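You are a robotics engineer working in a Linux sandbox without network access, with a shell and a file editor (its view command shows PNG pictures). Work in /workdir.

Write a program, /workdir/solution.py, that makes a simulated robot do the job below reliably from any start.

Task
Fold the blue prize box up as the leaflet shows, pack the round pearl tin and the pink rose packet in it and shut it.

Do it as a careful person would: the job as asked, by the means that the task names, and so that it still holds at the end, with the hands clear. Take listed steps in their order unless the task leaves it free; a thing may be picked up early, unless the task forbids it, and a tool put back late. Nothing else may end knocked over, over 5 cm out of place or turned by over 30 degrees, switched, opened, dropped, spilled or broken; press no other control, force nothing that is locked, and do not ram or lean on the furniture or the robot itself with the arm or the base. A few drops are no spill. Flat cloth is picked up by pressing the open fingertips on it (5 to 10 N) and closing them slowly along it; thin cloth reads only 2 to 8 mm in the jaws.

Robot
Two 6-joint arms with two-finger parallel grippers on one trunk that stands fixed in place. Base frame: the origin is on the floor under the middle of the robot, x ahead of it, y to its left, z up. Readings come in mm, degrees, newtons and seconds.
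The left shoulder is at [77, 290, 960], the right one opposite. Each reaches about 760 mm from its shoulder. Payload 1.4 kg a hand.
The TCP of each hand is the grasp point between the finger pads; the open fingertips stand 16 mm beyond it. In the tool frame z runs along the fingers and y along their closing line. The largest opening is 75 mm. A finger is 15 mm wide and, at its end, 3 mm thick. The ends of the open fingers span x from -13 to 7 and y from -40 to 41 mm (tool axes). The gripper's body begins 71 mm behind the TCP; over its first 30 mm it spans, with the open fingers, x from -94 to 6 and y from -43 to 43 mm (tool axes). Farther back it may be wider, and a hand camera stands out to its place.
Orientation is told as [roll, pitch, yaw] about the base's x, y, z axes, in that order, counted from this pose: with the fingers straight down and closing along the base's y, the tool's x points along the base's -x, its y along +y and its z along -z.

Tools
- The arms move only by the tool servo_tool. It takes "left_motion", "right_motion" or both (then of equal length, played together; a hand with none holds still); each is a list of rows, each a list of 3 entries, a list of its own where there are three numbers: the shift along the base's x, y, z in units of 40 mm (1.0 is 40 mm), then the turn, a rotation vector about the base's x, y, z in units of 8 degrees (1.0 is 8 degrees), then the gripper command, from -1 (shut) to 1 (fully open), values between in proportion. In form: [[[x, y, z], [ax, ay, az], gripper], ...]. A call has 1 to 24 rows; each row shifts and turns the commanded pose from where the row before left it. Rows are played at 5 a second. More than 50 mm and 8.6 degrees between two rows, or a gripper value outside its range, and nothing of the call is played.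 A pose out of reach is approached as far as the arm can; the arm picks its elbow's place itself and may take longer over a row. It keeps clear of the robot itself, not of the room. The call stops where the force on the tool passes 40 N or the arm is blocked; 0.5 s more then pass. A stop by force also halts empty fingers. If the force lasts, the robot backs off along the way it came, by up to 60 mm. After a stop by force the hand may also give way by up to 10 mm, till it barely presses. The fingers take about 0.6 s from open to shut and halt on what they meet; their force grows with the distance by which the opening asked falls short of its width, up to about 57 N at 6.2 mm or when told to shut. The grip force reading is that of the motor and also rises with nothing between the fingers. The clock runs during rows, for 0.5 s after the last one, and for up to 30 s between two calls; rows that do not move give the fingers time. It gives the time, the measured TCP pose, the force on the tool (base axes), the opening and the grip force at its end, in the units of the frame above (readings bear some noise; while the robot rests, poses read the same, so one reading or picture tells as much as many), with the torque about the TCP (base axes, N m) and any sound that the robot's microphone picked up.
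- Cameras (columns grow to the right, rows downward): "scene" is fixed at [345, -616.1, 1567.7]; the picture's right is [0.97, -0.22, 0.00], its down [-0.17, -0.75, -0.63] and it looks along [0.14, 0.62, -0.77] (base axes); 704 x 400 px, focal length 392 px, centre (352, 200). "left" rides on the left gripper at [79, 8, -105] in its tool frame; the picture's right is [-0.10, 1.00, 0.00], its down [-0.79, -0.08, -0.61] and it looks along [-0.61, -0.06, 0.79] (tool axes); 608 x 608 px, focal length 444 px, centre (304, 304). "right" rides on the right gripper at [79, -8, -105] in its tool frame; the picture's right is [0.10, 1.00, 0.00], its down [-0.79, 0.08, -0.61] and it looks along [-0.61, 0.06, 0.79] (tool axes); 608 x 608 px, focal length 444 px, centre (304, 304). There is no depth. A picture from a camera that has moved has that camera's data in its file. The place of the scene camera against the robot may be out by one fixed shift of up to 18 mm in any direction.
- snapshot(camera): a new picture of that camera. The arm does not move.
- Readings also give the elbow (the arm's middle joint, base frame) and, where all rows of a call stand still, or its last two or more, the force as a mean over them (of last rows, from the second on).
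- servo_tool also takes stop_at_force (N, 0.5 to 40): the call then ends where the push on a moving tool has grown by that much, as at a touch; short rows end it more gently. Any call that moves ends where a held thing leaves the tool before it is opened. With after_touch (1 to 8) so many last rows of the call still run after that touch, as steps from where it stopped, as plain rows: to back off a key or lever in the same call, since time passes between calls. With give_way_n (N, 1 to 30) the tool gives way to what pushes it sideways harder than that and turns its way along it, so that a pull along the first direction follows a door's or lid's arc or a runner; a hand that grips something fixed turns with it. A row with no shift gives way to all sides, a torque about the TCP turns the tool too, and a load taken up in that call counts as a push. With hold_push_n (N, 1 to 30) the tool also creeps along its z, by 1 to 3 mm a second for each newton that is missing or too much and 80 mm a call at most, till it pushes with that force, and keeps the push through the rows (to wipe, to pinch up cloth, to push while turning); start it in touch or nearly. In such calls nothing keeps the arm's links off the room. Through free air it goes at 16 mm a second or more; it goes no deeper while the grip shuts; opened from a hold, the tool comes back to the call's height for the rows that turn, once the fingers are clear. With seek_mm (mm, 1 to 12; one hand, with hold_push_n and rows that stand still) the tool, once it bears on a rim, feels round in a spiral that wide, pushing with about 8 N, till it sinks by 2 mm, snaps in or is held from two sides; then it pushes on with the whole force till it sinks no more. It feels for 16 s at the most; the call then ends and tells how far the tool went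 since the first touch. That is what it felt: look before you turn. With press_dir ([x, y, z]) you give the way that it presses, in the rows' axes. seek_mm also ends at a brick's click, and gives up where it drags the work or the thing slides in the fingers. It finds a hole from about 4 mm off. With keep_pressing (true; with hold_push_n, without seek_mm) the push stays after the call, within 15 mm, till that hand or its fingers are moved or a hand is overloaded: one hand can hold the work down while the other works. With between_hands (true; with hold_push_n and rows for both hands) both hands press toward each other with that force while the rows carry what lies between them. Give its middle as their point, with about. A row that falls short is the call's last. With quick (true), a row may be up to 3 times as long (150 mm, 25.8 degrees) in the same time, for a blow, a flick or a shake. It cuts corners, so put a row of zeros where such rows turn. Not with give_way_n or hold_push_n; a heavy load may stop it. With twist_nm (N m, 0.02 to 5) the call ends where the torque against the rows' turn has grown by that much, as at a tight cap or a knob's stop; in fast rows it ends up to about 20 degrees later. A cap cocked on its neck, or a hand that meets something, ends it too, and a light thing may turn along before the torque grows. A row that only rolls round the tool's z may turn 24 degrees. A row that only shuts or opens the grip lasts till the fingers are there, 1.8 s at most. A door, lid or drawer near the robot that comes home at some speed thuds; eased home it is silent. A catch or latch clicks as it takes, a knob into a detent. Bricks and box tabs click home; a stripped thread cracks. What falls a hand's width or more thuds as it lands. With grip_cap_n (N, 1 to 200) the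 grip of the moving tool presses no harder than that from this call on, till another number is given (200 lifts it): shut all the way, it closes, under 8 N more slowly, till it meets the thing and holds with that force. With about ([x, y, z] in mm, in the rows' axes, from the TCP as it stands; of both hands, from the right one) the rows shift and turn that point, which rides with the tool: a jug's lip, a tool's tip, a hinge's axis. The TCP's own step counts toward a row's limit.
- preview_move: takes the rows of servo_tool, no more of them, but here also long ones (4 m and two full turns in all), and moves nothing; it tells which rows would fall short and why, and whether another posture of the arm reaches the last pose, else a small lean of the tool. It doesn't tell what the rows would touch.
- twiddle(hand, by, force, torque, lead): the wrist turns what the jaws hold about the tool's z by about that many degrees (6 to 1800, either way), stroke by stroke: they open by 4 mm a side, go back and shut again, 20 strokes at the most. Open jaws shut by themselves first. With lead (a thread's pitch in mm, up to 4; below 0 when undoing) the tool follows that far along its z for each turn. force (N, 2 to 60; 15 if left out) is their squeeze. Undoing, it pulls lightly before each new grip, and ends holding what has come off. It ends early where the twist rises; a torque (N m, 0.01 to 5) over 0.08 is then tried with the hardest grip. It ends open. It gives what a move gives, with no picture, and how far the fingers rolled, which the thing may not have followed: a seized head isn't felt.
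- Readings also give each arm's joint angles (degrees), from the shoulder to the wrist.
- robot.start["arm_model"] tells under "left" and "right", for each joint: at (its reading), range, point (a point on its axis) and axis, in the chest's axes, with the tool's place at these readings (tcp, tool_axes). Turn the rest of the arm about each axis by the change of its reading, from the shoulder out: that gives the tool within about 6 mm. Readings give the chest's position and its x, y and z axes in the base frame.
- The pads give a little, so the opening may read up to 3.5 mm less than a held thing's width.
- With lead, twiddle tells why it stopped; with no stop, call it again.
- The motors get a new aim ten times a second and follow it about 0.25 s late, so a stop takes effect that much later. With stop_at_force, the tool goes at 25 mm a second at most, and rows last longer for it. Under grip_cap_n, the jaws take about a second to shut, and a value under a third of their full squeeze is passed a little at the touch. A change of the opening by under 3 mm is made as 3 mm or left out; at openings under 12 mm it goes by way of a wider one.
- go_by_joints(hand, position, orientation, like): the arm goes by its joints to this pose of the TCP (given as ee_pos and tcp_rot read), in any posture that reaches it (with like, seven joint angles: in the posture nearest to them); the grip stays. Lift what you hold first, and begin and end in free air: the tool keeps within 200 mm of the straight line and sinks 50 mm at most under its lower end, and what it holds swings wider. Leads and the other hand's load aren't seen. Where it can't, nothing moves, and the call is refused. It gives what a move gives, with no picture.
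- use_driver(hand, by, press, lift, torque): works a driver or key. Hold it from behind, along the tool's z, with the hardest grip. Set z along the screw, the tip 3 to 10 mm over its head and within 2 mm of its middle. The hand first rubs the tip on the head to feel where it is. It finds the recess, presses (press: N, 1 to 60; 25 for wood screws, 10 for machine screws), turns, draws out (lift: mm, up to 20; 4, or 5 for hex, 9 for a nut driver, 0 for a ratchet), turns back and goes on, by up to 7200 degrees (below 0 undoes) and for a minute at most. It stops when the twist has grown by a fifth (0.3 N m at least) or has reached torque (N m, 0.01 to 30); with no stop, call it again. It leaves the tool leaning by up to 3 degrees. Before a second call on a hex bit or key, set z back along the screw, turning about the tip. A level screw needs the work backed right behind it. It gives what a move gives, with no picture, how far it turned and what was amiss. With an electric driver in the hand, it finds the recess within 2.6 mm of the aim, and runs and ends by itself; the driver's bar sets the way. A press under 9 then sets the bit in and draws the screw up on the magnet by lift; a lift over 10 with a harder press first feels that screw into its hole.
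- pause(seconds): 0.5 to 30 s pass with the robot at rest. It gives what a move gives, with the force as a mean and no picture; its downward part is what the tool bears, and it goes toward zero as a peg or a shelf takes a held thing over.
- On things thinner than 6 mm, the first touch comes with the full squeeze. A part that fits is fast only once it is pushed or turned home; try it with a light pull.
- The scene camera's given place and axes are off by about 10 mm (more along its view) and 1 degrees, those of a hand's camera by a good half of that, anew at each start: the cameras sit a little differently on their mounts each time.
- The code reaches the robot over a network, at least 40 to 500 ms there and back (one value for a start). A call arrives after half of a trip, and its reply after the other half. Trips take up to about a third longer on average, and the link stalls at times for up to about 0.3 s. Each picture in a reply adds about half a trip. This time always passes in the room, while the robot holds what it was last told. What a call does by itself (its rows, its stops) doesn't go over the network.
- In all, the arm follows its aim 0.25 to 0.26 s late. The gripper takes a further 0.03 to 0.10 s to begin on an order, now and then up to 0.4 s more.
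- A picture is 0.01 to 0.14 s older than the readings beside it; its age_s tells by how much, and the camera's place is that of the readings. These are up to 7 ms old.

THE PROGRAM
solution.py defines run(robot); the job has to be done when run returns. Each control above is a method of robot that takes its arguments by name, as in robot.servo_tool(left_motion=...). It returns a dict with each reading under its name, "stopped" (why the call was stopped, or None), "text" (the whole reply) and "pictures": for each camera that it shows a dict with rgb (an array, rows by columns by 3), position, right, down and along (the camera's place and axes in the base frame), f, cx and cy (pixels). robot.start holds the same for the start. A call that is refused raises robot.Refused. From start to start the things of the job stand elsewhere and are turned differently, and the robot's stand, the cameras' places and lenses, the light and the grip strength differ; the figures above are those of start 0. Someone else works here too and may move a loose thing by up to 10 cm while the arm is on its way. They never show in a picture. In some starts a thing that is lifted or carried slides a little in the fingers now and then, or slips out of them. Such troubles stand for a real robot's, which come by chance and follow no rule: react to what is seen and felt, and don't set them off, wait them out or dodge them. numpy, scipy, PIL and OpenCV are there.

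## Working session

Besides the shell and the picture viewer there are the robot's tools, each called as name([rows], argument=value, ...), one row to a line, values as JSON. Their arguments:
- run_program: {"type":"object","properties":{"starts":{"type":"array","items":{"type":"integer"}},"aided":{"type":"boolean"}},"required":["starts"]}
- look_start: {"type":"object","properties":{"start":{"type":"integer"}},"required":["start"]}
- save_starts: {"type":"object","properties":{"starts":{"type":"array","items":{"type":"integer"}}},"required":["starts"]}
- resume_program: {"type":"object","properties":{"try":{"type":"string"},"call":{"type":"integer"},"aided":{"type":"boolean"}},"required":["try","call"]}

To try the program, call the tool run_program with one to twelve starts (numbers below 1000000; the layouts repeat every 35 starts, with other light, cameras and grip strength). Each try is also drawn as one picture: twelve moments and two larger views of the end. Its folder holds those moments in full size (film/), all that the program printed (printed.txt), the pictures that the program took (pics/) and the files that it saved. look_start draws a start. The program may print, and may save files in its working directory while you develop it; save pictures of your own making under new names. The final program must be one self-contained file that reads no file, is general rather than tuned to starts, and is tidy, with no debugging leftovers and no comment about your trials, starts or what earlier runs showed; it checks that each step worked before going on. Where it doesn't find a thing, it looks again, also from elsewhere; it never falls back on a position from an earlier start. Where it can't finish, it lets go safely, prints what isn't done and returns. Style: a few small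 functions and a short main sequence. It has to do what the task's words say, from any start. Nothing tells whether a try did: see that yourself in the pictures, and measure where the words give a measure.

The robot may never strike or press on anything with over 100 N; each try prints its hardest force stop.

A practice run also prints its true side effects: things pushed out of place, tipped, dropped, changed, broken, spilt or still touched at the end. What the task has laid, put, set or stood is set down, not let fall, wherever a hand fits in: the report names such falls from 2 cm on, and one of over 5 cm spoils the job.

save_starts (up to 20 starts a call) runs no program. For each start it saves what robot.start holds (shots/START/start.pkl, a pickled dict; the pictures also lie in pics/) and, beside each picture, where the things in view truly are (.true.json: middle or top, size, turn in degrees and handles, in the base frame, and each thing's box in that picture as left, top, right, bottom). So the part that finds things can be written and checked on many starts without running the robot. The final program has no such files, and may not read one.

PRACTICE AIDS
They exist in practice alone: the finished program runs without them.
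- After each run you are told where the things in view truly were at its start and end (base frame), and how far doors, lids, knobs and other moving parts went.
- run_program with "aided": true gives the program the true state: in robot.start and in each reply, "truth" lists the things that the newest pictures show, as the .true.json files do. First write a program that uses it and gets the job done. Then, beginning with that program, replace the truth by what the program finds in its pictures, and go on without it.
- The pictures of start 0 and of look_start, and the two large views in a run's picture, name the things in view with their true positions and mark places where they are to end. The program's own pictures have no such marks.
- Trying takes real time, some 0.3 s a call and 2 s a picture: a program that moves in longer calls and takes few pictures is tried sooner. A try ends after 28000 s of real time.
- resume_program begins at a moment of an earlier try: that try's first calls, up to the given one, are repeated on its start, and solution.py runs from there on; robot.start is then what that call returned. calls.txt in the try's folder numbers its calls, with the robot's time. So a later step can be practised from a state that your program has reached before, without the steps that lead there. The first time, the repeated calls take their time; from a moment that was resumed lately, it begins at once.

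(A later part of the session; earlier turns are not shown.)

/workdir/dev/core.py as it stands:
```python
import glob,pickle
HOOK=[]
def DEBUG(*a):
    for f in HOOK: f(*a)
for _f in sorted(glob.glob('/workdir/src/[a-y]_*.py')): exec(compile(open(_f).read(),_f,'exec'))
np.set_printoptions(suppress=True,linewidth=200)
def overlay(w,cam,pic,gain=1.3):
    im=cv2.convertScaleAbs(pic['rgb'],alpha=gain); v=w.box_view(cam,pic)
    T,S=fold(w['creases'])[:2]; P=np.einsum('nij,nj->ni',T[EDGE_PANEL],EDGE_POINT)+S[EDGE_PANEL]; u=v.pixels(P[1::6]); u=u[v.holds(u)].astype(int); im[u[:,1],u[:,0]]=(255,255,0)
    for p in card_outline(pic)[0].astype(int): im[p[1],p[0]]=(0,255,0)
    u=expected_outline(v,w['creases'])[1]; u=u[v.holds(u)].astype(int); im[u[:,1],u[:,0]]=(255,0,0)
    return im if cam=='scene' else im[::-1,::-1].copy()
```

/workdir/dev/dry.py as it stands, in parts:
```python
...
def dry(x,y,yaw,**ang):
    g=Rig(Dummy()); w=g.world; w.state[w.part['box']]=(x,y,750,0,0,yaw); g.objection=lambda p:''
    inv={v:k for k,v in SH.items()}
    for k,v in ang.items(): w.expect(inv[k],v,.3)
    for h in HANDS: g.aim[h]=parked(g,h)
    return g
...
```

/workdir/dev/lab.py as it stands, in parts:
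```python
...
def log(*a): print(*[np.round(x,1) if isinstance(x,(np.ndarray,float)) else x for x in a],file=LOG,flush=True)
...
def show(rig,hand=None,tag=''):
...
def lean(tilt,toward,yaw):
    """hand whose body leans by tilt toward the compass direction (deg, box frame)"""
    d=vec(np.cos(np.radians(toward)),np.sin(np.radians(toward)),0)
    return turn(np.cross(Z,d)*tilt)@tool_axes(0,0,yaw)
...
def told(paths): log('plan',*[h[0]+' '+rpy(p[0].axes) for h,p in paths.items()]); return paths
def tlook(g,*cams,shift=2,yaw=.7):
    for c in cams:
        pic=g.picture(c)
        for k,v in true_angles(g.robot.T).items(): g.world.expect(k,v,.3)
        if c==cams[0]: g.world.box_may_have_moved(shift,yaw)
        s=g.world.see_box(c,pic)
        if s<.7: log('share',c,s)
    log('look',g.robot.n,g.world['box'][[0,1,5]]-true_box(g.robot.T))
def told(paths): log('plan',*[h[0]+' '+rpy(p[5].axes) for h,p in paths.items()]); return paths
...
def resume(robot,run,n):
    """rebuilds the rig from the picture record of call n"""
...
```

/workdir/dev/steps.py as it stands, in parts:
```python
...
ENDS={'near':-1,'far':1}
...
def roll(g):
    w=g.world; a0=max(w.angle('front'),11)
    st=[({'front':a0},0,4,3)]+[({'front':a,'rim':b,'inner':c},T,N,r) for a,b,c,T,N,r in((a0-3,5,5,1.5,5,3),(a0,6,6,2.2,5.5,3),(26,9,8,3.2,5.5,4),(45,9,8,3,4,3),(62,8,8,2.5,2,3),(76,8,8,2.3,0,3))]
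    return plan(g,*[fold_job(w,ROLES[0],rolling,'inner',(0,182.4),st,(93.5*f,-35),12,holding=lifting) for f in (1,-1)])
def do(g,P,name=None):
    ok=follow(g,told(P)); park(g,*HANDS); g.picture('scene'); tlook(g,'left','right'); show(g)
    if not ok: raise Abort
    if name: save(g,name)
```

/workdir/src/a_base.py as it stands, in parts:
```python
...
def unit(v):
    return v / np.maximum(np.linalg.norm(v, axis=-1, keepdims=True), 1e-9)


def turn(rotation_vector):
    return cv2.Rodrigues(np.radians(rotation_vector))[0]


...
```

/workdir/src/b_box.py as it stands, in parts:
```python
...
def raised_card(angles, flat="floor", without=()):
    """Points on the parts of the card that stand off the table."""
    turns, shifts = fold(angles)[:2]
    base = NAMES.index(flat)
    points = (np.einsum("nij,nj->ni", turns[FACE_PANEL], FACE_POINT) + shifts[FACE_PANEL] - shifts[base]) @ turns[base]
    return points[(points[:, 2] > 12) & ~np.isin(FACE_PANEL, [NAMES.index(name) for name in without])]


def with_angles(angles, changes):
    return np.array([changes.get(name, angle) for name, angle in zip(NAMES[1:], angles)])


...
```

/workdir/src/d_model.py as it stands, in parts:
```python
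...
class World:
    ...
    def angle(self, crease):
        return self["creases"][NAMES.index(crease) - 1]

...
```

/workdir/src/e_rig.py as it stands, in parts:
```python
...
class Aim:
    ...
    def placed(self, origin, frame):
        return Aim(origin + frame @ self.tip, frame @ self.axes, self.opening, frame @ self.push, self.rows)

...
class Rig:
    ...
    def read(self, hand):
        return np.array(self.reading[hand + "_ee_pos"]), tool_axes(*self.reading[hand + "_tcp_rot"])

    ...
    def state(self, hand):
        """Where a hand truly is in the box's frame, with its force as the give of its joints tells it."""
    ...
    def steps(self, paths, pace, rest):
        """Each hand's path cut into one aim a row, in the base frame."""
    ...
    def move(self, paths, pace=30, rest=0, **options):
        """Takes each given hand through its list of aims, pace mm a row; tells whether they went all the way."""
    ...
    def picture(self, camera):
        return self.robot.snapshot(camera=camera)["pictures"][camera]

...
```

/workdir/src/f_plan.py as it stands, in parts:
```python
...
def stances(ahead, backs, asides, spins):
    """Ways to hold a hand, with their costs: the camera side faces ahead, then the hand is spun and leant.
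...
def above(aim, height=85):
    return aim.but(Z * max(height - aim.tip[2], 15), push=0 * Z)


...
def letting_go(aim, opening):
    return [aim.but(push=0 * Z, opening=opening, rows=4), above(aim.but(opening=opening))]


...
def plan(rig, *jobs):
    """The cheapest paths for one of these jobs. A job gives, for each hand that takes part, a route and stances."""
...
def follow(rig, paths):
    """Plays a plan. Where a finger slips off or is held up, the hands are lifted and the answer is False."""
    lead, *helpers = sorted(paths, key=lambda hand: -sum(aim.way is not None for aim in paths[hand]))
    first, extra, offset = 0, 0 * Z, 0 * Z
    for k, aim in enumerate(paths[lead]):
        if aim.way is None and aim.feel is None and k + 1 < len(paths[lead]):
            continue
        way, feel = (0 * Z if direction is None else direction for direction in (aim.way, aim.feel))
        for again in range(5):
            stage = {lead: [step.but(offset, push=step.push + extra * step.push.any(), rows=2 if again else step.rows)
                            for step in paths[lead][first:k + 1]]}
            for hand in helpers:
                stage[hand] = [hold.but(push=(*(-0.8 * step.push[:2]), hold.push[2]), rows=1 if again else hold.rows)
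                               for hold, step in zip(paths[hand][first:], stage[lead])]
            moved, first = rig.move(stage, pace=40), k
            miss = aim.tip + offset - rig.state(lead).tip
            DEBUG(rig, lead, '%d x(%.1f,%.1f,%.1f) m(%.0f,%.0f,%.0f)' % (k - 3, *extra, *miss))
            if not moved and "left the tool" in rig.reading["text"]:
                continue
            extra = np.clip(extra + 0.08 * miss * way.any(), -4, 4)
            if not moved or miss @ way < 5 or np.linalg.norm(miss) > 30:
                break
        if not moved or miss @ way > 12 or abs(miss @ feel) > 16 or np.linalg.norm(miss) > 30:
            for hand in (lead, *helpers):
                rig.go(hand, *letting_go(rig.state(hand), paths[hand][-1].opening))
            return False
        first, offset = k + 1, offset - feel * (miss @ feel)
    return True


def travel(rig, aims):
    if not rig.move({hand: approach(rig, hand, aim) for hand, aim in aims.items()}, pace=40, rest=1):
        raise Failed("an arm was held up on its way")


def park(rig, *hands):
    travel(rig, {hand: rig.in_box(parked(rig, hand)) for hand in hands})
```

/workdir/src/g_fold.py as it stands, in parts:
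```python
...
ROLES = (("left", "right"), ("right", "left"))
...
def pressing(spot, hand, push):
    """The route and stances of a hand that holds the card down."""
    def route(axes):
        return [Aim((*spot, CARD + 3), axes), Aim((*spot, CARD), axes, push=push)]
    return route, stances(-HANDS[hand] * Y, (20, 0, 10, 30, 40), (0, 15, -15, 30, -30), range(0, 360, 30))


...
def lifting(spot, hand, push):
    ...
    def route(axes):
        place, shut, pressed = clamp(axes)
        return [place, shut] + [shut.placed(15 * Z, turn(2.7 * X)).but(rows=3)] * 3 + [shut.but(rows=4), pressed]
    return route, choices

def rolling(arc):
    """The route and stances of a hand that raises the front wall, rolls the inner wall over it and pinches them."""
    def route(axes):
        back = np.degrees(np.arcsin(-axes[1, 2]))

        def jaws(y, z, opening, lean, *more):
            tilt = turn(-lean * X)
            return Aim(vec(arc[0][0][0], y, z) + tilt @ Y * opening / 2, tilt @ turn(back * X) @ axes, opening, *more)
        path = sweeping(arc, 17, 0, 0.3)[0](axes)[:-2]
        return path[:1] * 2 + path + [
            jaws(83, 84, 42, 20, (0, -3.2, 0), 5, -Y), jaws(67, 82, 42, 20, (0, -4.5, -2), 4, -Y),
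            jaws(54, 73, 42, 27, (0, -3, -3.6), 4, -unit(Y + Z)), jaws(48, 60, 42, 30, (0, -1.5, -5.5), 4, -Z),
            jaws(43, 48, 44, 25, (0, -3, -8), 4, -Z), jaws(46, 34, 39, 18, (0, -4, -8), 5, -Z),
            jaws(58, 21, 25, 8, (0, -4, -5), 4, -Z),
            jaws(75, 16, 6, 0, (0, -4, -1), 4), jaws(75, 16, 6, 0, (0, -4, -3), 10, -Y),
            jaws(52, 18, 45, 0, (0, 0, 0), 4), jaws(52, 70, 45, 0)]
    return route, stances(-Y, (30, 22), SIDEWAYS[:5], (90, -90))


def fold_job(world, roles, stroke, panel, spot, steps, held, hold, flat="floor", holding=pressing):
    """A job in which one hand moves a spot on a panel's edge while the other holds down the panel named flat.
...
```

resume_program(try="035_start15", call=145, aided=true)

```text
start 15: the program ran to its end; ended at 335 s after 24 calls; force stops 0; side effects: none; picture: runs/042_start15/film.png
truly, at the start (base frame, mm): blue prize box middle [461.0, -76.0, 751.0], turned -175.0 degrees; round pearl tin middle [360.0, 229.0, 760.0], turned 10.0 degrees; blue prize box inside top [461.0, -78.0, 753.0], turned -175.0 degrees; pink rose packet middle [588.0, -475.0, 760.0], turned -86.0 degrees; blue prize box right back ear middle [355.0, -191.0, 751.0], turned to 0.0 degrees (shut 90.0, open 0.0); blue prize box right front ear middle [337.0, 21.0, 751.0], turned to -0.0 degrees (shut 90.0, open 0.0); blue prize box right lid wing middle [375.0, -294.0, 751.0], turned to 0.0 degrees (shut 90.0, open 0.0); blue prize box right side middle [346.0, -86.0, 751.0], turned to 0.0 degrees (shut 90.0, open 0.0); blue prize box back wall middle [470.0, -181.0, 751.0], turned to -0.0 degrees (shut 90.0, open 0.0); blue prize box lid middle [479.0, -281.0, 751.0], turned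 to 0.0 degrees (shut 90.0, open 0.0); blue prize box wall top middle [449.0, 57.0, 751.0], turned to -0.0 degrees (shut 90.0, open 0.0); blue prize box inner wall middle [447.0, 84.0, 751.0], turned to 0.0 degrees (shut 90.0, open 0.0); blue prize box front wall middle [452.0, 30.0, 751.0], turned to -0.0 degrees (shut 90.0, open 0.0); blue prize box lid flap middle [488.0, -377.0, 751.0], turned to 0.0 degrees (shut 90.0, open 0.0); blue prize box left back ear middle [585.0, -170.0, 751.0], turned to 0.0 degrees (shut 90.0, open 0.0); blue prize box left lid wing middle [585.0, -275.0, 751.0], turned to 0.0 degrees (shut 90.0, open 0.0)
truly, at the end (base frame, mm): blue prize box middle [378.0, -7.0, 752.0], turned -178.0 degrees; round pearl tin middle [360.0, 229.0, 760.0], turned 10.0 degrees; blue prize box inside top [378.0, -8.0, 753.0], turned -178.0 degrees; pink rose packet middle [588.0, -475.0, 760.0], turned -86.0 degrees; blue prize box lid flap middle [389.0, -309.0, 752.0], turned to 0.2 degrees (shut 90.0, open 0.0); blue prize box right lid wing middle [280.0, -219.0, 752.0], turned to 0.2 degrees (shut 90.0, open 0.0); blue prize box lid middle [385.0, -213.0, 751.0], turned to 0.0 degrees (shut 90.0, open 0.0); blue prize box wall top middle [375.0, 106.0, 792.0], turned to 16.9 degrees (shut 90.0, open 0.0); blue prize box inner wall middle [375.0, 90.0, 812.0], turned to 67.5 degrees (shut 90.0, open 0.0); blue prize box right back ear middle [313.0, -90.0, 779.0], turned to 83.5 degrees (shut 90.0, open 0.0); blue prize box left lid wing middle [491.0, -212.0, 752.0], turned to 1.2 degrees (shut 90.0, open 0.0); blue prize box front wall middle [375.0, 90.0, 770.0], turned to 51.7 degrees (shut 90.0, open 0.0); blue prize box back wall middle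 [382.0, -112.0, 752.0], turned to -0.0 degrees (shut 90.0, open 0.0); blue prize box left front ear middle [441.0, 75.0, 779.0], turned to 86.8 degrees (shut 90.0, open 0.0); blue prize box left back ear middle [448.0, -86.0, 778.0], turned to 83.3 degrees (shut 90.0, open 0.0); blue prize box right side middle [284.0, -10.0, 775.0], turned to 82.8 degrees (shut 90.0, open 0.0)
truly, parts that move: blue prize box right back ear turns from 90 (shut) to 0 (open) degrees: 0 at the start, 0 to 83.9 on the way, 83.5 at the end; blue prize box right front ear turns from 90 (shut) to 0 (open) degrees: -0 at the start, -0 to -0 on the way, -0 at the end; blue prize box right lid wing turns from 90 (shut) to 0 (open) degrees: 0 at the start, 0 to 0.2 on the way, 0.2 at the end; blue prize box right side turns from 90 (shut) to 0 (open) degrees: 0 at the start, 0 to 87.8 on the way, 82.8 at the end; blue prize box back wall turns from 90 (shut) to 0 (open) degrees: -0 at the start, -0.2 to 2.3 on the way, -0 at the end; blue prize box lid turns from 90 (shut) to 0 (open) degrees: 0 at the start, -0.1 to 2.4 on the way, 0 at the end; blue prize box wall top turns from 90 (shut) to 0 (open) degrees: -0 at the start, -0 to 60.2 on the way, 16.9 at the end; blue prize box inner wall turns from 90 (shut) to 0 (open) degrees: 0 at the start, 0 to 120.1 on the way, 67.5 at the end
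```

```bash
cd /workdir && bash dev/L
```

```text
plan l lean(-10,29) yaw 5 r lean(-8,-20) yaw 90
148 5 x(0,0,0.0) m(1,2,-2) l(-1,176,4) FS=83 FFE=86 FBE=84 NS=81 NFE=83 NBE=84 x=377 y=-4 tilt=5
149 6 x(0,0,0.0) m(-5,4,-6) l(5,171,11) front=11 rim=7 inner=6 NS=82 x=379 yaw=-2 tilt=2
150 7 x(-0.4,0.3,-0.5) m(-3,6,-5) l(3,167,17) front=14 rim=9 inner=8 x=376
151 8 x(-0.7,0.8,-0.8) m(-0,6,-3) l(0,154,43) front=28
152 9 x(-0.7,1.3,-1.0) m(6,-3,4) l(-6,141,60) front=42 NS=86
153 10 x(-0.2,1.1,-0.7) m(11,-3,7) l(-11,118,77) front=60 NS=88 tilt=4
154 11 x(0.6,0.9,-0.2) m(-2,0,-1) l(2,94,91) front=79 rim=6 inner=5 NS=84 tilt=1
155 12 x(0.5,0.9,-0.3) m(-5,3,-5) l(5,98,82) front=90 FFE=90
156 13 x(0.1,1.1,-0.7) m(-4,0,-3) l(4,84,78) rim=16 inner=12 FFE=102
157 14 x(-0.2,1.1,-0.9) m(-3,-1,-2) l(3,71,66) rim=38
158 15 x(-0.4,1.1,-1.1) m(-2,-0,-2) l(2,64,52) rim=60 inner=16 FFE=99
159 16 x(-0.6,1,-1.3) m(-1,-4,-2) l(1,64,41) rim=52 inner=49 FFE=97
 ! 160 ['stopped in row 5 (left hand): the held thing left the tool; the commanded pose is now the measured one']
160 17 x(-0.7,0.7,-1.4) m(-0,0,-4) l(0,62,32) rim=46 inner=80 FFE=92 y=-7
161 17 x(-0.7,0.7,-1.4) m(1,2,2) l(-1,60,26) inner=85
 ! 162 ['stopped in row 4 (left hand): the held thing left the tool; the commanded pose is now the measured one']
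162 18 x(-0.6,0.9,-1.3) m(1,0,-4) l(-1,67,23) rim=49 inner=107 FS=86 FFE=90 NS=86
163 18 x(-0.6,0.9,-1.3) m(1,2,-0) l(-1,65,19)
164 20 x(-0.5,1.1,-1.3) m(4,2,-3) l(-4,73,19) o 8.6 rim=59 inner=120
165 24 x(-0.2,1.3,-1.5) m(1,1,4) l(-1,71,81) front=78 rim=17 inner=98 back=2 lid=2 x=379 y=6 yaw=2 tilt=10
look 169 [-7.5 3.3 0.4]
169 front=52 rim=17 inner=68 FS=85 FFE=87 FBE=83 NS=83 NFE=83 NBE=84 x=378 y=-7 yaw=2
```

```bash
cd /workdir && python3 - <<'EOF'
s=open('/workdir/src/g_fold.py').read()
a=s.index("            jaws(54, 73, 42, 27"); b=s.index("    return route, stances(-Y, (30, 22)")
s=s[:a]+'''            jaws(56, 72, 40, 27, (0, -3.5, -4), 4, -unit(Y + Z)), jaws(58, 60, 30, 30, (0, -4, -8), 4, -Z),
            jaws(63, 50, 23, 28, (0, -5, -14), 5, -Z), jaws(63, 50, 23, 28, (0, -5, -14), 10, -Z),
            jaws(48, 44, 38, 22, (0, -4, -8), 5, -Z), jaws(48, 32, 36, 16, (0, -4, -8), 4, -Z),
            jaws(58, 23, 25, 8, (0, -4, -5), 4, -Z),
            jaws(75, 20, 7, 0, (0, -4, -3), 4), jaws(75, 20, 7, 0, (0, -4, -6), 5, -Y),
            jaws(35, 25, 70, 0, (0, 0, 0), 4), jaws(35, 95, 70, 0)]
'''+s[b:]
open('/workdir/src/g_fold.py','w').write(s)
EOF
cat > solution.py <<'EOF'
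import sys; sys.path.insert(0,'/workdir/dev')
from steps import *
@guarded
def run(robot):
    g=resume(robot,'035',145); w=g.world
    P=roll(g); 
    if not follow(g,{h:p[:-4] for h,p in P.items()}): raise Abort
    a=g.state('left').but(opening=0)
    for cap in (16,11,7):
        g.go('left',a.but(push=(0,-3,-26)),rest=4,grip_cap_n=cap); show(g,'left',f"cap{cap} {g.reading['left_grasp_force']}")
    g.move({h:p[-4:] for h,p in P.items()},grip_cap_n=200); park(g,*HANDS); g.picture('scene'); tlook(g,'left','right'); show(g)
EOF
```

```text
(no output)
```

resume_program(try="035_start15", call=145, aided=true)

```text
start 15: the program ran to its end; ended at 364 s after 46 calls; force stops 0; side effects: none; picture: runs/043_start15/film.png
truly, at the start (base frame, mm): blue prize box middle [461.0, -76.0, 751.0], turned -175.0 degrees; round pearl tin middle [360.0, 229.0, 760.0], turned 10.0 degrees; blue prize box inside top [461.0, -78.0, 753.0], turned -175.0 degrees; pink rose packet middle [588.0, -475.0, 760.0], turned -86.0 degrees; blue prize box right back ear middle [355.0, -191.0, 751.0], turned to 0.0 degrees (shut 90.0, open 0.0); blue prize box right front ear middle [337.0, 21.0, 751.0], turned to -0.0 degrees (shut 90.0, open 0.0); blue prize box right lid wing middle [375.0, -294.0, 751.0], turned to 0.0 degrees (shut 90.0, open 0.0); blue prize box right side middle [346.0, -86.0, 751.0], turned to 0.0 degrees (shut 90.0, open 0.0); blue prize box back wall middle [470.0, -181.0, 751.0], turned to -0.0 degrees (shut 90.0, open 0.0); blue prize box lid middle [479.0, -281.0, 751.0], turned to 0.0 degrees (shut 90.0, open 0.0); blue prize box wall top middle [449.0, 57.0, 751.0], turned to -0.0 degrees (shut 90.0, open 0.0); blue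 prize box inner wall middle [447.0, 84.0, 751.0], turned to 0.0 degrees (shut 90.0, open 0.0); blue prize box front wall middle [452.0, 30.0, 751.0], turned to -0.0 degrees (shut 90.0, open 0.0); blue prize box lid flap middle [488.0, -377.0, 751.0], turned to 0.0 degrees (shut 90.0, open 0.0); blue prize box left back ear middle [585.0, -170.0, 751.0], turned to 0.0 degrees (shut 90.0, open 0.0); blue prize box left lid wing middle [585.0, -275.0, 751.0], turned to 0.0 degrees (shut 90.0, open 0.0)
truly, at the end (base frame, mm): blue prize box middle [375.0, -5.0, 751.0], turned 178.0 degrees; round pearl tin middle [360.0, 229.0, 760.0], turned 10.0 degrees; blue prize box inside top [375.0, -7.0, 753.0], turned 178.0 degrees; pink rose packet middle [588.0, -475.0, 760.0], turned -86.0 degrees; blue prize box lid flap middle [365.0, -307.0, 752.0], turned to 0.1 degrees (shut 90.0, open 0.0); blue prize box lid middle [368.0, -211.0, 752.0], turned to -0.1 degrees (shut 90.0, open 0.0); blue prize box right lid wing middle [262.0, -211.0, 752.0], turned to 0.2 degrees (shut 90.0, open 0.0); blue prize box wall top middle [378.0, 105.0, 793.0], turned to 32.8 degrees (shut 90.0, open 0.0); blue prize box left lid wing middle [473.0, -218.0, 752.0], turned to 1.2 degrees (shut 90.0, open 0.0); blue prize box inner wall middle [378.0, 84.0, 806.0], turned to 70.4 degrees (shut 90.0, open 0.0); blue prize box front wall middle [378.0, 91.0, 771.0], turned to 53.0 degrees (shut 90.0, open 0.0); blue prize box back wall middle [371.0, -111.0, 752.0], turned to 0.1 degrees (shut 90.0, open 0.0); blue prize box right back ear middle [304.0, -84.0, 779.0], turned to 83.8 degrees (shut 90.0, open 0.0); blue prize box left back ear middle [439.0, -89.0, 778.0], turned to 83.6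 degrees (shut 90.0, open 0.0); blue prize box left front ear middle [442.0, 72.0, 779.0], turned to 86.8 degrees (shut 90.0, open 0.0); blue prize box right side middle [280.0, -2.0, 775.0], turned to 82.8 degrees (shut 90.0, open 0.0)
truly, parts that move: blue prize box right back ear turns from 90 (shut) to 0 (open) degrees: 0 at the start, 0 to 83.9 on the way, 83.8 at the end; blue prize box right front ear turns from 90 (shut) to 0 (open) degrees: -0 at the start, -0 to -0 on the way, -0 at the end; blue prize box right lid wing turns from 90 (shut) to 0 (open) degrees: 0 at the start, 0 to 0.2 on the way, 0.2 at the end; blue prize box right side turns from 90 (shut) to 0 (open) degrees: 0 at the start, 0 to 87.6 on the way, 82.8 at the end; blue prize box back wall turns from 90 (shut) to 0 (open) degrees: -0 at the start, -0 to 1.3 on the way, 0.1 at the end; blue prize box lid turns from 90 (shut) to 0 (open) degrees: 0 at the start, -0.2 to 1.2 on the way, -0.1 at the end; blue prize box wall top turns from 90 (shut) to 0 (open) degrees: -0 at the start, -0 to 60.2 on the way, 32.8 at the end; blue prize box inner wall turns from 90 (shut) to 0 (open) degrees: 0 at the start, 0 to 119.3 on the way, 70.4 at the end
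```

```bash
cd /workdir && bash dev/L | tail -n +9
```

```text
156 13 x(0,1.2,-0.6) m(-5,0,-3) l(5,85,77) rim=16 inner=12 FFE=103
157 14 x(-0.3,1.3,-0.8) m(-3,1,-3) l(3,71,66) rim=38
158 15 x(-0.6,1.3,-1.1) m(-2,3,-7) l(2,66,59) rim=50
159 15 x(-0.8,1.6,-1.6) m(-2,3,-7) l(2,66,59) inner=10
160 15 x(-0.9,1.8,-2.2) m(-2,3,-7) l(2,66,60)
161 15 x(-1,2,-2.8) m(-1,3,-7) l(1,66,60)
162 15 x(-1.2,2.3,-3.4) m(-2,3,-7) l(2,66,60)
163 16 x(-1.3,2.5,-3.9) m(-1,4,-13) l(1,68,57) rim=54
164 16 x(-1.3,2.8,-4.0) m(1,2,-11) l(-1,69,56)
165 16 x(-1.2,3,-4.0) m(1,3,-12) l(-1,69,56)
166 16 x(-1.2,3.2,-4.0) m(-1,3,-13) l(1,68,57)
167 16 x(-1.2,3.5,-4.0) m(1,3,-11) l(-1,69,56)
168 17 x(-1.1,3.7,-4.0) m(1,3,-11) l(-1,69,56)
169 17 x(-1,3.9,-4.0) m(1,2,-11) l(-1,69,56)
170 17 x(-0.9,4,-4.0) m(1,3,-11) l(-1,69,56)
171 17 x(-0.8,4,-4.0) m(1,3,-12) l(-1,69,56)
172 17 x(-0.7,4,-4.0) m(1,3,-12) l(-1,69,56)
173 18 x(-0.7,4,-4.0) m(-0,-10,-11) l(0,74,48) rim=57 inner=33 FFE=101
174 18 x(-0.7,3.2,-4.0) m(-1,-10,-11) l(1,73,48)
175 18 x(-0.8,2.5,-4.0) m(-1,-10,-11) l(1,74,47) y=-5
176 18 x(-0.8,1.7,-4.0) m(-1,-10,-10) l(1,74,47) rim=59
177 18 x(-0.9,0.9,-4.0) m(-1,-9,-10) l(1,73,47)
178 19 x(-0.9,0.2,-4.0) m(-0,1,-13) l(0,63,40) rim=44 inner=69 FS=85 FFE=98
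179 19 x(-0.9,0.2,-4.0) m(1,1,-6) l(-1,63,33) rim=47 inner=78 FFE=93
180 19 x(-0.8,0.3,-4.0) m(3,1,-1) l(-3,63,28) inner=84
 ! 181 ['stopped in row 4 (left hand): the held thing left the tool; the commanded pose is now the measured one']
181 20 x(-0.6,0.3,-4.0) m(3,0,-4) l(-3,68,25) front=89 inner=103 FFE=90 NS=86
182 20 x(-0.6,0.3,-4.0) m(4,2,3) l(-4,67,18) rim=50 inner=105
183 22 x(-0.2,0.5,-3.7) m(5,3,4) l(-5,74,16) front=90 rim=60 inner=119 FS=88
184 cap16 24.4 l(-6,72,14) o 8.6
185 cap11 24.4 l(-6,72,14) o 8.6
186 cap7 25.1 l(-6,72,14) o 8.6
look 191 [-7.5 3. 0.7]
191 front=53 rim=33 inner=70 FS=84 FFE=87 FBE=84 NS=83 NFE=83 NBE=84 x=375 y=-5 yaw=-2
```

```bash
cd /workdir && python3 - <<'EOF'
s=open('/workdir/src/g_fold.py').read()
s=s.replace("""        return [place, shut] + [shut.placed(15 * Z, turn(2.7 * X)).but(rows=3)] * 3 + [shut.but(rows=4), pressed]
""","""        lifted, inward = shut.placed(15 * Z, turn(2.7 * X)).but(rows=3), -np.sign(spot[0])
        upright = pressed.but(2.5 * inward * X, axes=turn(8 * inward * Y) @ axes)
        return [place, shut] + [lifted] * 3 + [shut.but(rows=4)] + [pressed] * 5 + [upright]
""")
s=s.replace("jaws(58, 60, 30, 30, (0, -4, -8), 4, -Z)","jaws(58, 60, 32, 30, (0, -3, -8), 4, -Z)").replace("jaws(63, 50, 23, 28, (0, -5, -14), 5, -Z), jaws(63, 50, 23, 28, (0, -5, -14), 10, -Z),","jaws(62, 50, 26, 28, (0, -2.5, -13), 8, -Z),")
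open('/workdir/src/g_fold.py','w').write(s)
s=open('/workdir/src/f_plan.py').read()
s=s.replace("for again in range(5)","for again in range(3)")
open('/workdir/src/f_plan.py','w').write(s)
s=open('/workdir/dev/steps.py').read()
s=s.replace("(93.5*f,-35)","(94*f,-35)")
open('/workdir/dev/steps.py','w').write(s)
EOF
cat > solution.py <<'EOF'
import sys; sys.path.insert(0,'/workdir/dev')
from steps import *
@guarded
def run(robot):
    g=resume(robot,'035',145); w=g.world
    P=roll(g); 
    if not follow(g,{h:p[:-4] for h,p in P.items()}): raise Abort
    a=g.state('left').but(opening=7); g.picture('left'); g.picture('right')
    g.go('left',a.but(push=(0,-3,-26)),rest=4); show(g,'left',f"{g.reading['left_grasp_force']}")
    g.move({h:p[-4:] for h,p in P.items()}); park(g,*HANDS); g.picture('scene'); tlook(g,'left','right'); show(g)
EOF
```

```text
(no output)
```

resume_program(try="035_start15", call=145, aided=true)

```text
start 15: the program ran to its end; ended at 343 s after 31 calls; force stops 0; side effects: none; picture: runs/044_start15/film.png
truly, at the start (base frame, mm): blue prize box middle [461.0, -76.0, 751.0], turned -175.0 degrees; round pearl tin middle [360.0, 229.0, 760.0], turned 10.0 degrees; blue prize box inside top [461.0, -78.0, 753.0], turned -175.0 degrees; pink rose packet middle [588.0, -475.0, 760.0], turned -86.0 degrees; blue prize box right back ear middle [355.0, -191.0, 751.0], turned to 0.0 degrees (shut 90.0, open 0.0); blue prize box right front ear middle [337.0, 21.0, 751.0], turned to -0.0 degrees (shut 90.0, open 0.0); blue prize box right lid wing middle [375.0, -294.0, 751.0], turned to 0.0 degrees (shut 90.0, open 0.0); blue prize box right side middle [346.0, -86.0, 751.0], turned to 0.0 degrees (shut 90.0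, open 0.0); blue prize box back wall middle [470.0, -181.0, 751.0], turned to -0.0 degrees (shut 90.0, open 0.0); blue prize box lid middle [479.0, -281.0, 751.0], turned to 0.0 degrees (shut 90.0, open 0.0); blue prize box wall top middle [449.0, 57.0, 751.0], turned to -0.0 degrees (shut 90.0, open 0.0); blue prize box inner wall middle [447.0, 84.0, 751.0], turned to 0.0 degrees (shut 90.0, open 0.0); blue prize box front wall middle [452.0, 30.0, 751.0], turned to -0.0 degrees (shut 90.0, open 0.0); blue prize box lid flap middle [488.0, -377.0, 751.0], turned to 0.0 degrees (shut 90.0, open 0.0); blue prize box left back ear middle [585.0, -170.0, 751.0], turned to 0.0 degrees (shut 90.0, open 0.0); blue prize box left lid wing middle [585.0, -275.0, 751.0], turned to 0.0 degrees (shut 90.0, open 0.0)
truly, at the end (base frame, mm): blue prize box middle [377.0, -6.0, 751.0], turned 178.0 degrees; round pearl tin middle [360.0, 229.0, 760.0], turned 10.0 degrees; blue prize box inside top [377.0, -8.0, 753.0], turned 178.0 degrees; pink rose packet middle [588.0, -475.0, 760.0], turned -86.0 degrees; blue prize box lid flap middle [367.0, -308.0, 752.0], turned to 0.1 degrees (shut 90.0, open 0.0); blue prize box right lid wing middle [265.0, -212.0, 752.0], turned to 0.2 degrees (shut 90.0, open 0.0); blue prize box lid middle [370.0, -213.0, 752.0], turned to -0.0 degrees (shut 90.0, open 0.0); blue prize box left lid wing middle [476.0, -219.0, 752.0], turned to 1.2 degrees (shut 90.0, open 0.0); blue prize box back wall middle [374.0, -112.0, 752.0], turned to 0.0 degrees (shut 90.0, open 0.0); blue prize box wall top middle [380.0, 72.0, 800.0], turned to 76.1 degrees (shut 90.0, open 0.0); blue prize box right back ear middle [311.0, -85.0, 775.0], turned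 to 83.8 degrees (shut 90.0, open 0.0); blue prize box front wall middle [380.0, 75.0, 776.0], turned to 89.6 degrees (shut 90.0, open 0.0); blue prize box inner wall middle [380.0, 68.0, 777.0], turned to 102.8 degrees (shut 90.0, open 0.0); blue prize box left back ear middle [440.0, -90.0, 776.0], turned to 83.6 degrees (shut 90.0, open 0.0); blue prize box left front ear middle [443.0, 70.0, 776.0], turned to 89.6 degrees (shut 90.0, open 0.0); blue prize box right side middle [287.0, -3.0, 776.0], turned to 91.5 degrees (shut 90.0, open 0.0)
truly, parts that move: blue prize box right back ear turns from 90 (shut) to 0 (open) degrees: 0 at the start, 0 to 83.9 on the way, 83.8 at the end; blue prize box right front ear turns from 90 (shut) to 0 (open) degrees: -0 at the start, -0 to -0 on the way, -0 at the end; blue prize box right lid wing turns from 90 (shut) to 0 (open) degrees: 0 at the start, 0 to 0.2 on the way, 0.2 at the end; blue prize box right side turns from 90 (shut) to 0 (open) degrees: 0 at the start, 0 to 91.8 on the way, 91.5 at the end; blue prize box back wall turns from 90 (shut) to 0 (open) degrees: -0 at the start, -0 to 1.3 on the way, 0 at the end; blue prize box lid turns from 90 (shut) to 0 (open) degrees: 0 at the start, -0.1 to 1.1 on the way, -0 at the end; blue prize box wall top turns from 90 (shut) to 0 (open) degrees: -0 at the start, -0 to 97.7 on the way, 76.1 at the end; blue prize box inner wall turns from 90 (shut) to 0 (open) degrees: 0 at the start, 0 to 108.2 on the way, 102.8 at the end
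```

```bash
cd /workdir && bash dev/L | tail -n +9
```

```text
156 13 x(-0.1,1.2,-0.4) m(-0,-1,-2) l(0,85,77) rim=17 inner=12
157 14 x(-0.1,1.2,-0.6) m(1,1,-2) l(-1,70,65) rim=40 FFE=94
158 15 x(-0,1.2,-0.7) m(1,2,-6) l(-1,67,58) rim=53 inner=11 FFE=96
159 15 x(0,1.4,-1.2) m(1,2,-6) l(-1,67,58)
160 15 x(0.1,1.5,-1.6) m(1,2,-6) l(-1,67,58)
161 16 x(0.2,1.7,-2.1) m(1,2,-12) l(-1,68,56) rim=56
162 16 x(0.3,1.8,-3.1) m(1,2,-12) l(-1,68,56)
163 16 x(0.4,2,-4.0) m(2,2,-12) l(-2,68,56)
164 17 x(0.5,2.2,-4.0) m(5,-3,13) l(-5,65,24) front=88 rim=98 inner=32 FS=90 FFE=90
165 18 x(0.9,2,-2.9) m(4,-5,10) l(-4,67,17) inner=43
 ! 166 ['stopped in row 4 (left hand): the held thing left the tool; the commanded pose is now the measured one']
166 19 x(1.3,1.6,-2.2) m(3,-3,8) l(-3,70,13) inner=62
167 19 x(1.3,1.6,-2.2) m(3,-3,9) l(-3,70,13)
168 21 x(1.5,1.4,-1.5) m(2,0,6) l(-2,75,14) o 9.1 front=90 rim=72 inner=108 FS=88
171 34.2 l(-2,73,13)
look 176 [-8.2 3.5 0.9]
176 front=90 rim=76 inner=103 FS=88 FFE=90 FBE=84 NS=92 NFE=83 NBE=84 x=377 y=-6 yaw=-2
```

```bash
cd /workdir && python3 - <<'EOF'
s=open('/workdir/src/g_fold.py').read()
a=s.index("            jaws(56, 72, 40, 27"); b=s.index("            jaws(75, 20, 7, 0, (0, -4, -3), 4)")
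s=s[:a]+'''            jaws(56, 72, 46, 30, (0, -3, -4), 4, -unit(Y + Z)), jaws(50, 60, 46, 32, (0, -1.5, -5.5), 4, -Z),
            jaws(56, 48, 32, 28, (0, -2.5, -8), 8, -Z), jaws(48, 32, 36, 16, (0, -4, -7), 5, -Z),
            jaws(58, 23, 25, 8, (0, -4, -4), 4, -Z),
'''+s[b:]
open('/workdir/src/g_fold.py','w').write(s)
EOF
cat > solution.py <<'EOF'
import sys; sys.path.insert(0,'/workdir/dev')
from steps import *
@guarded
def run(robot):
    g=resume(robot,'044',176); w=g.world
    R=lean(10,90,-90)
    for x in (0,):
        a=Aim((x,78,55),R); travel(g,{'left':above(a)}); g.go('left',a)
        for F in (5,10,15,20,25,30):
            g.go('left',a.but(-4*Z,push=(0,0,-F)),rest=2); show(g,'left',f'F{F}')
        g.go('left',*letting_go(a,0)); show(g,'left')
    park(g,'left'); g.picture('scene'); tlook(g,'left','right'); show(g)
    log(g.reading['text'])
EOF
```

```text
(no output)
```

resume_program(try="044_start15", call=176, aided=true)

```text
start 15: the program ran to its end; ended at 362 s after 13 calls; force stops 0; side effects: none; picture: runs/045_start15/film.png
truly, at the start (base frame, mm): blue prize box middle [461.0, -76.0, 751.0], turned -175.0 degrees; round pearl tin middle [360.0, 229.0, 760.0], turned 10.0 degrees; blue prize box inside top [461.0, -78.0, 753.0], turned -175.0 degrees; pink rose packet middle [588.0, -475.0, 760.0], turned -86.0 degrees; blue prize box right back ear middle [355.0, -191.0, 751.0], turned to 0.0 degrees (shut 90.0, open 0.0); blue prize box right front ear middle [337.0, 21.0, 751.0], turned to -0.0 degrees (shut 90.0, open 0.0); blue prize box right lid wing middle [375.0, -294.0, 751.0], turned to 0.0 degrees (shut 90.0, open 0.0); blue prize box right side middle [346.0, -86.0, 751.0],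 turned to 0.0 degrees (shut 90.0, open 0.0); blue prize box back wall middle [470.0, -181.0, 751.0], turned to -0.0 degrees (shut 90.0, open 0.0); blue prize box lid middle [479.0, -281.0, 751.0], turned to 0.0 degrees (shut 90.0, open 0.0); blue prize box wall top middle [449.0, 57.0, 751.0], turned to -0.0 degrees (shut 90.0, open 0.0); blue prize box inner wall middle [447.0, 84.0, 751.0], turned to 0.0 degrees (shut 90.0, open 0.0); blue prize box front wall middle [452.0, 30.0, 751.0], turned to -0.0 degrees (shut 90.0, open 0.0); blue prize box lid flap middle [488.0, -377.0, 751.0], turned to 0.0 degrees (shut 90.0, open 0.0); blue prize box left back ear middle [585.0, -170.0, 751.0], turned to 0.0 degrees (shut 90.0, open 0.0); blue prize box left lid wing middle [585.0, -275.0, 751.0], turned to 0.0 degrees (shut 90.0, open 0.0)
truly, at the end (base frame, mm): blue prize box middle [377.0, -6.0, 752.0], turned 178.0 degrees; round pearl tin middle [360.0, 229.0, 760.0], turned 10.0 degrees; blue prize box inside top [377.0, -8.0, 753.0], turned 178.0 degrees; pink rose packet middle [588.0, -475.0, 760.0], turned -86.0 degrees; blue prize box lid flap middle [367.0, -308.0, 752.0], turned to 0.1 degrees (shut 90.0, open 0.0); blue prize box right lid wing middle [265.0, -212.0, 752.0], turned to 0.2 degrees (shut 90.0, open 0.0); blue prize box lid middle [370.0, -213.0, 751.0], turned to 0.0 degrees (shut 90.0, open 0.0); blue prize box left lid wing middle [476.0, -219.0, 752.0], turned to 1.2 degrees (shut 90.0, open 0.0); blue prize box wall top middle [380.0, 72.0, 800.0], turned to 80.8 degrees (shut 90.0, open 0.0); blue prize box back wall middle [374.0, -112.0, 752.0], turned to -0.0 degrees (shut 90.0, open 0.0); blue prize box right back ear middle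 [311.0, -85.0, 775.0], turned to 83.8 degrees (shut 90.0, open 0.0); blue prize box front wall middle [380.0, 75.0, 776.0], turned to 89.5 degrees (shut 90.0, open 0.0); blue prize box inner wall middle [380.0, 68.0, 777.0], turned to 98.2 degrees (shut 90.0, open 0.0); blue prize box left back ear middle [440.0, -90.0, 776.0], turned to 83.6 degrees (shut 90.0, open 0.0); blue prize box left front ear middle [443.0, 70.0, 776.0], turned to 89.6 degrees (shut 90.0, open 0.0); blue prize box right side middle [286.0, -3.0, 776.0], turned to 91.3 degrees (shut 90.0, open 0.0)
truly, parts that move: blue prize box right back ear turns from 90 (shut) to 0 (open) degrees: 0 at the start, 0 to 83.9 on the way, 83.8 at the end; blue prize box right front ear turns from 90 (shut) to 0 (open) degrees: -0 at the start, -0 to -0 on the way, -0 at the end; blue prize box right lid wing turns from 90 (shut) to 0 (open) degrees: 0 at the start, 0 to 0.2 on the way, 0.2 at the end; blue prize box right side turns from 90 (shut) to 0 (open) degrees: 0 at the start, 0 to 91.8 on the way, 91.3 at the end; blue prize box back wall turns from 90 (shut) to 0 (open) degrees: -0 at the start, -0.7 to 1.3 on the way, -0 at the end; blue prize box lid turns from 90 (shut) to 0 (open) degrees: 0 at the start, -0.1 to 1.1 on the way, 0 at the end; blue prize box wall top turns from 90 (shut) to 0 (open) degrees: -0 at the start, -0 to 97.7 on the way, 80.8 at the end; blue prize box inner wall turns from 90 (shut) to 0 (open) degrees: 0 at the start, 0 to 108.2 on the way, 98.2 at the end
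```

```bash
cd /workdir && bash dev/L | head -16; cd dev; python3 ov.py - 3 0.8 raw
```

```text
 ! 179 ['heard: click, click']
179 F5 l(-1,78,51) front=90 rim=80 inner=99 FS=89 FFE=90 FBE=84 NS=91 NFE=83 NBE=84 x=377 y=-6 yaw=-2
180 F10 l(-2,77,52)
181 F15 l(-1,77,52)
182 F20 l(-2,77,51)
183 F25 l(-4,79,49)
184 F30 l(-5,78,46)
185 l(2,75,87)
look 189 [-8.1 3.1 0.7]
189 front=90 rim=81 inner=98 FS=89 FFE=90 FBE=84 NS=91 NFE=83 NBE=84 x=377 y=-6 yaw=-2
time_s: 360.4
left_ee_pos: [324.6, 304.2, 915.9]
left_tcp_rot: [3.5, -0.6, -59.4]
left_wrist_force: [1.7, -0.9, -0.3]
left_moment: [-0.03, -0.02, -0.04]
left_opening: 75.0
```

View /workdir/pics/a.png

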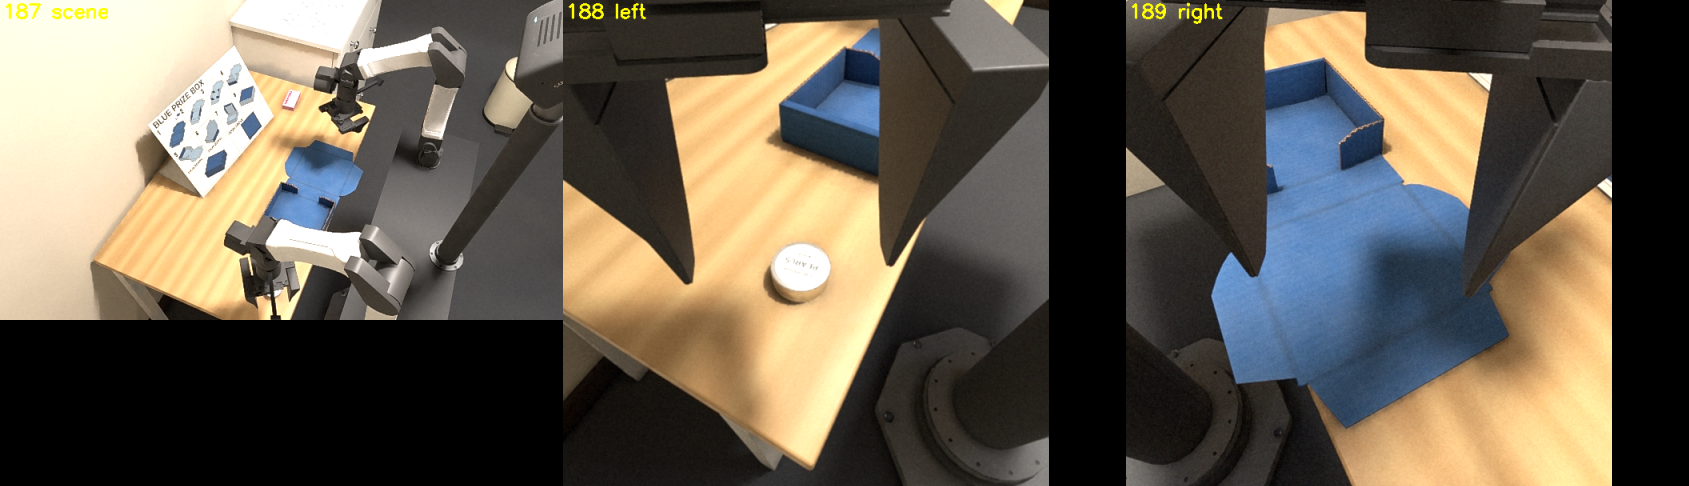

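```bash
cd /workdir && cat >> src/g_fold.py <<'EOF'
def about(point, rotation_vector):
    """The shift and turn that make up a turn about a point."""
    frame = turn(rotation_vector)
    return point - frame @ point, frame


def handling(moves, dwell=0):
    """The route and stances of a hand that grips the tray's front wall and takes the box through these moves."""
    def route(axes):
        place = Aim((0, 78, 22), axes, 45)
        shut = place.but(opening=0, rows=5)
        path = [place, shut] + [shut.placed(*move) for move in moves]
        path[len(path) // 2].rows += dwell
        return path
    return route, stances(X, (10, 0, -10, 20, 27), [0], (0, 180))


EOF
cat >> dev/steps.py <<'EOF'
def carry(g,x,y,yaw=0):
    w=g.world; o,F=w.box(); shift=F.T@(vec(x,y,o[2])-o); dy=yaw-w['box'][5]
    P=plan(g,{'left':(*handling([(shift*s,turn(Z*dy*s)) for s in (.33,.67,1)]),raised_card(w['creases'],without=FRONT))})
    if isinstance(P,str): return P
    g.move(told(P),pace=30); w.state[w.part['box'][[0,1,5]]]=x,y,yaw; park(g,*HANDS); tlook(g,'left','right',shift=5,yaw=2); show(g)
FRONT=['front','rim','inner','far front ear','near front ear']
def wing_tilt(g,where,top=45):
    w=g.world; f=ENDS[where]; n=where+' wing'; A=(0,top/3,top*2/3,top,top*2/3,top/3,8)
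    moves=[about(vec(90*f,0,1.3),Y*f*a) for a in A]
    route,ch=pressing((105*f,-215),'right',-12*Z)
    card=np.concatenate([raised_card(with_angles(w['creases'],{n:a}),n) for a in (0,top/2,top)])
    return plan(g,{'left':(*handling(moves,15),raised_card(w['creases'],without=FRONT)),'right':(lambda ax:route(ax)[:1]+route(ax),ch,card)})
def wing(g,where,depth=None,ops=(0,75),top=150):
    flip=ENDS[where]; n=where+' wing'; w=g.world; a0=w.angle(n)
    st=[({n:a},T,N,3) for a,T,N in[(a0,0,5),(a0+15,4.2,7),((a0+70)/2,4.2,6),(55,4.2,4),(72,4.2,2),(90,4,0),(110,3.8,0),(130,3.8,0),(top,3.8,0)]]+[({n:top},3.8,0,25)]
    return plan(g,fold_job(w,ROLES[1],partial(sweeping,depth=depth,opening=0),n,(flip*126.9,-230),st,(flip*10,-195),16),*[fold_job(w,ROLES[1],partial(sweeping,depth=depth,opening=op),n,(flip*126.9,-230),st,(0,-195),16) for op in ops[1:]])
EOF
cd dev && cat > t2.py <<'EOF'
from dry import *
import steps; steps.plan=explain
for x,y in((340,90),(395,90),(447,90),(400,30)):
    g=dry(x,y,0,FS=89,NS=91,FFE=90,NFE=90,FBE=85,NBE=85,front=90,rim=81,inner=98); print(x,y,steps.carry(g,x,y+10))
    for wh in ('far','near'): print(wh,steps.wing_tilt(g,wh),'\n  ',steps.wing(g,wh,10,ops=(0,)))
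EOF
time python3 t2.py
```

```text
340 90 l:5 lean(-10,-0) yaw -0
far l:3 r:81 maxgap 99 cost 1.2 (-10,-0)-0 | (-0,-20)58 
   r:34 l:83 maxgap 59 cost 2.6 (-0,-20)-0 | (-0,20)-152
    left lean(10,-0) yaw -0 body=12@5 q3=25@5 q4=26@9
    left lean(-0,-0) yaw -0 body=-14@5 q3=17@5 q4=33@14
    right lean(-0,-0) yaw 90 body=-3@0 lead=28@3 cbody=30@2
    right lean(-0,10) yaw 90 body=-3@0 cbody=28@2 q4=31@19
near l:2 r:19 maxgap 99 cost 2.0 (-0,-0)-0 | (-0,-20)90 
   r:0 l:49
395 90 l:5 lean(-10,-0) yaw -0
    left lean(-27,-0) yaw -0 q4=-5@5 q3=5@5 q2=51@5
    left lean(-20,-0) yaw -0 q4=-22@5 q3=-18@5 q2=37@5
far l:2 r:53 maxgap 99 cost 1.5 (-20,-0)-0 | (-0,-20)90 
   r:14 l:47 maxgap 53 cost 4.5 (-9,-30)-0 | (-0,20)28
near l:5 r:56 maxgap 99 cost 0.7 (-10,-0)-0 | (-0,-20)90 
   r:25 l:12 maxgap 61 cost 6.2 (-7,-30)-85 | (-0,20)-28
447 90 l:5 lean(-10,-0) yaw -0
    left lean(-27,-0) yaw -0 q3=-18@5 q4=-16@5 q2=38@5
    left lean(-20,-0) yaw -0 q4=-21@5 q3=-18@5 q2=36@5
    right lean(-0,-30) yaw -90 q3=-9@14 table=8@1 q4=9@14
    right lean(-9,-30) yaw -0 q3=-18@14 q4=14@14 lead=27@4
far l:1 r:25 maxgap 99 cost 2.7 (-27,-0)-0 | (-0,-20)122 
   r:0 l:12
    left lean(15,38) yaw -90 q3=-1@2 lead=0@1 table=16@1
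    left lean(-0,30) yaw -27 lead=-2@1 q3=9@2 q4=33@2
near l:5 r:101 maxgap 99 cost 0.7 (-10,-0)-0 | (-0,-20)90 
   r:28 l:0
400 30 l:5 lean(-10,-0) yaw -0
    left lean(-27,-0) yaw -0 q3=-18@5 q4=-16@5 q2=39@5
    left lean(-20,-0) yaw -0 q4=-20@5 q3=-18@5 q2=37@5
    left lean(-30,-0) yaw 34 lead=3@1 q3=7@2 q4=28@2
    left lean(-15,19) yaw -90 lead=3@1 q3=6@2 q4=35@2
far l:2 r:51 maxgap 99 cost 1.9 (-20,-0)-0 | (-0,-20)58 
   r:17 l:0
    left lean(15,38) yaw -90 lead=-5@1 q3=3@2 table=16@1
    left lean(-0,30) yaw -27 lead=-6@1 q3=7@2 q4=34@7
near l:5 r:60 maxgap 99 cost 0.7 (-10,-0)-0 | (-0,-20)58 
   r:31 l:0
real	0m46.701s
user	0m43.973s
sys	0m2.471s
```

```bash
cd /workdir && sed -i 's/(flip\*10,-195),16)/(flip*10,-195),12)/; s/(0,-195),16)/(0,-195),12)/' dev/steps.py && cat > solution.py <<'EOF'
import sys; sys.path.insert(0,'/workdir/dev')
from steps import *
@guarded
def run(robot):
    g=resume(robot,'045',189); w=g.world
    carry(g,392,90); do(g,wing_tilt(g,'far')); do(g,wing(g,'far')); do(g,wing(g,'near',10,(0,)))
EOF
```

```text
(no output)
```

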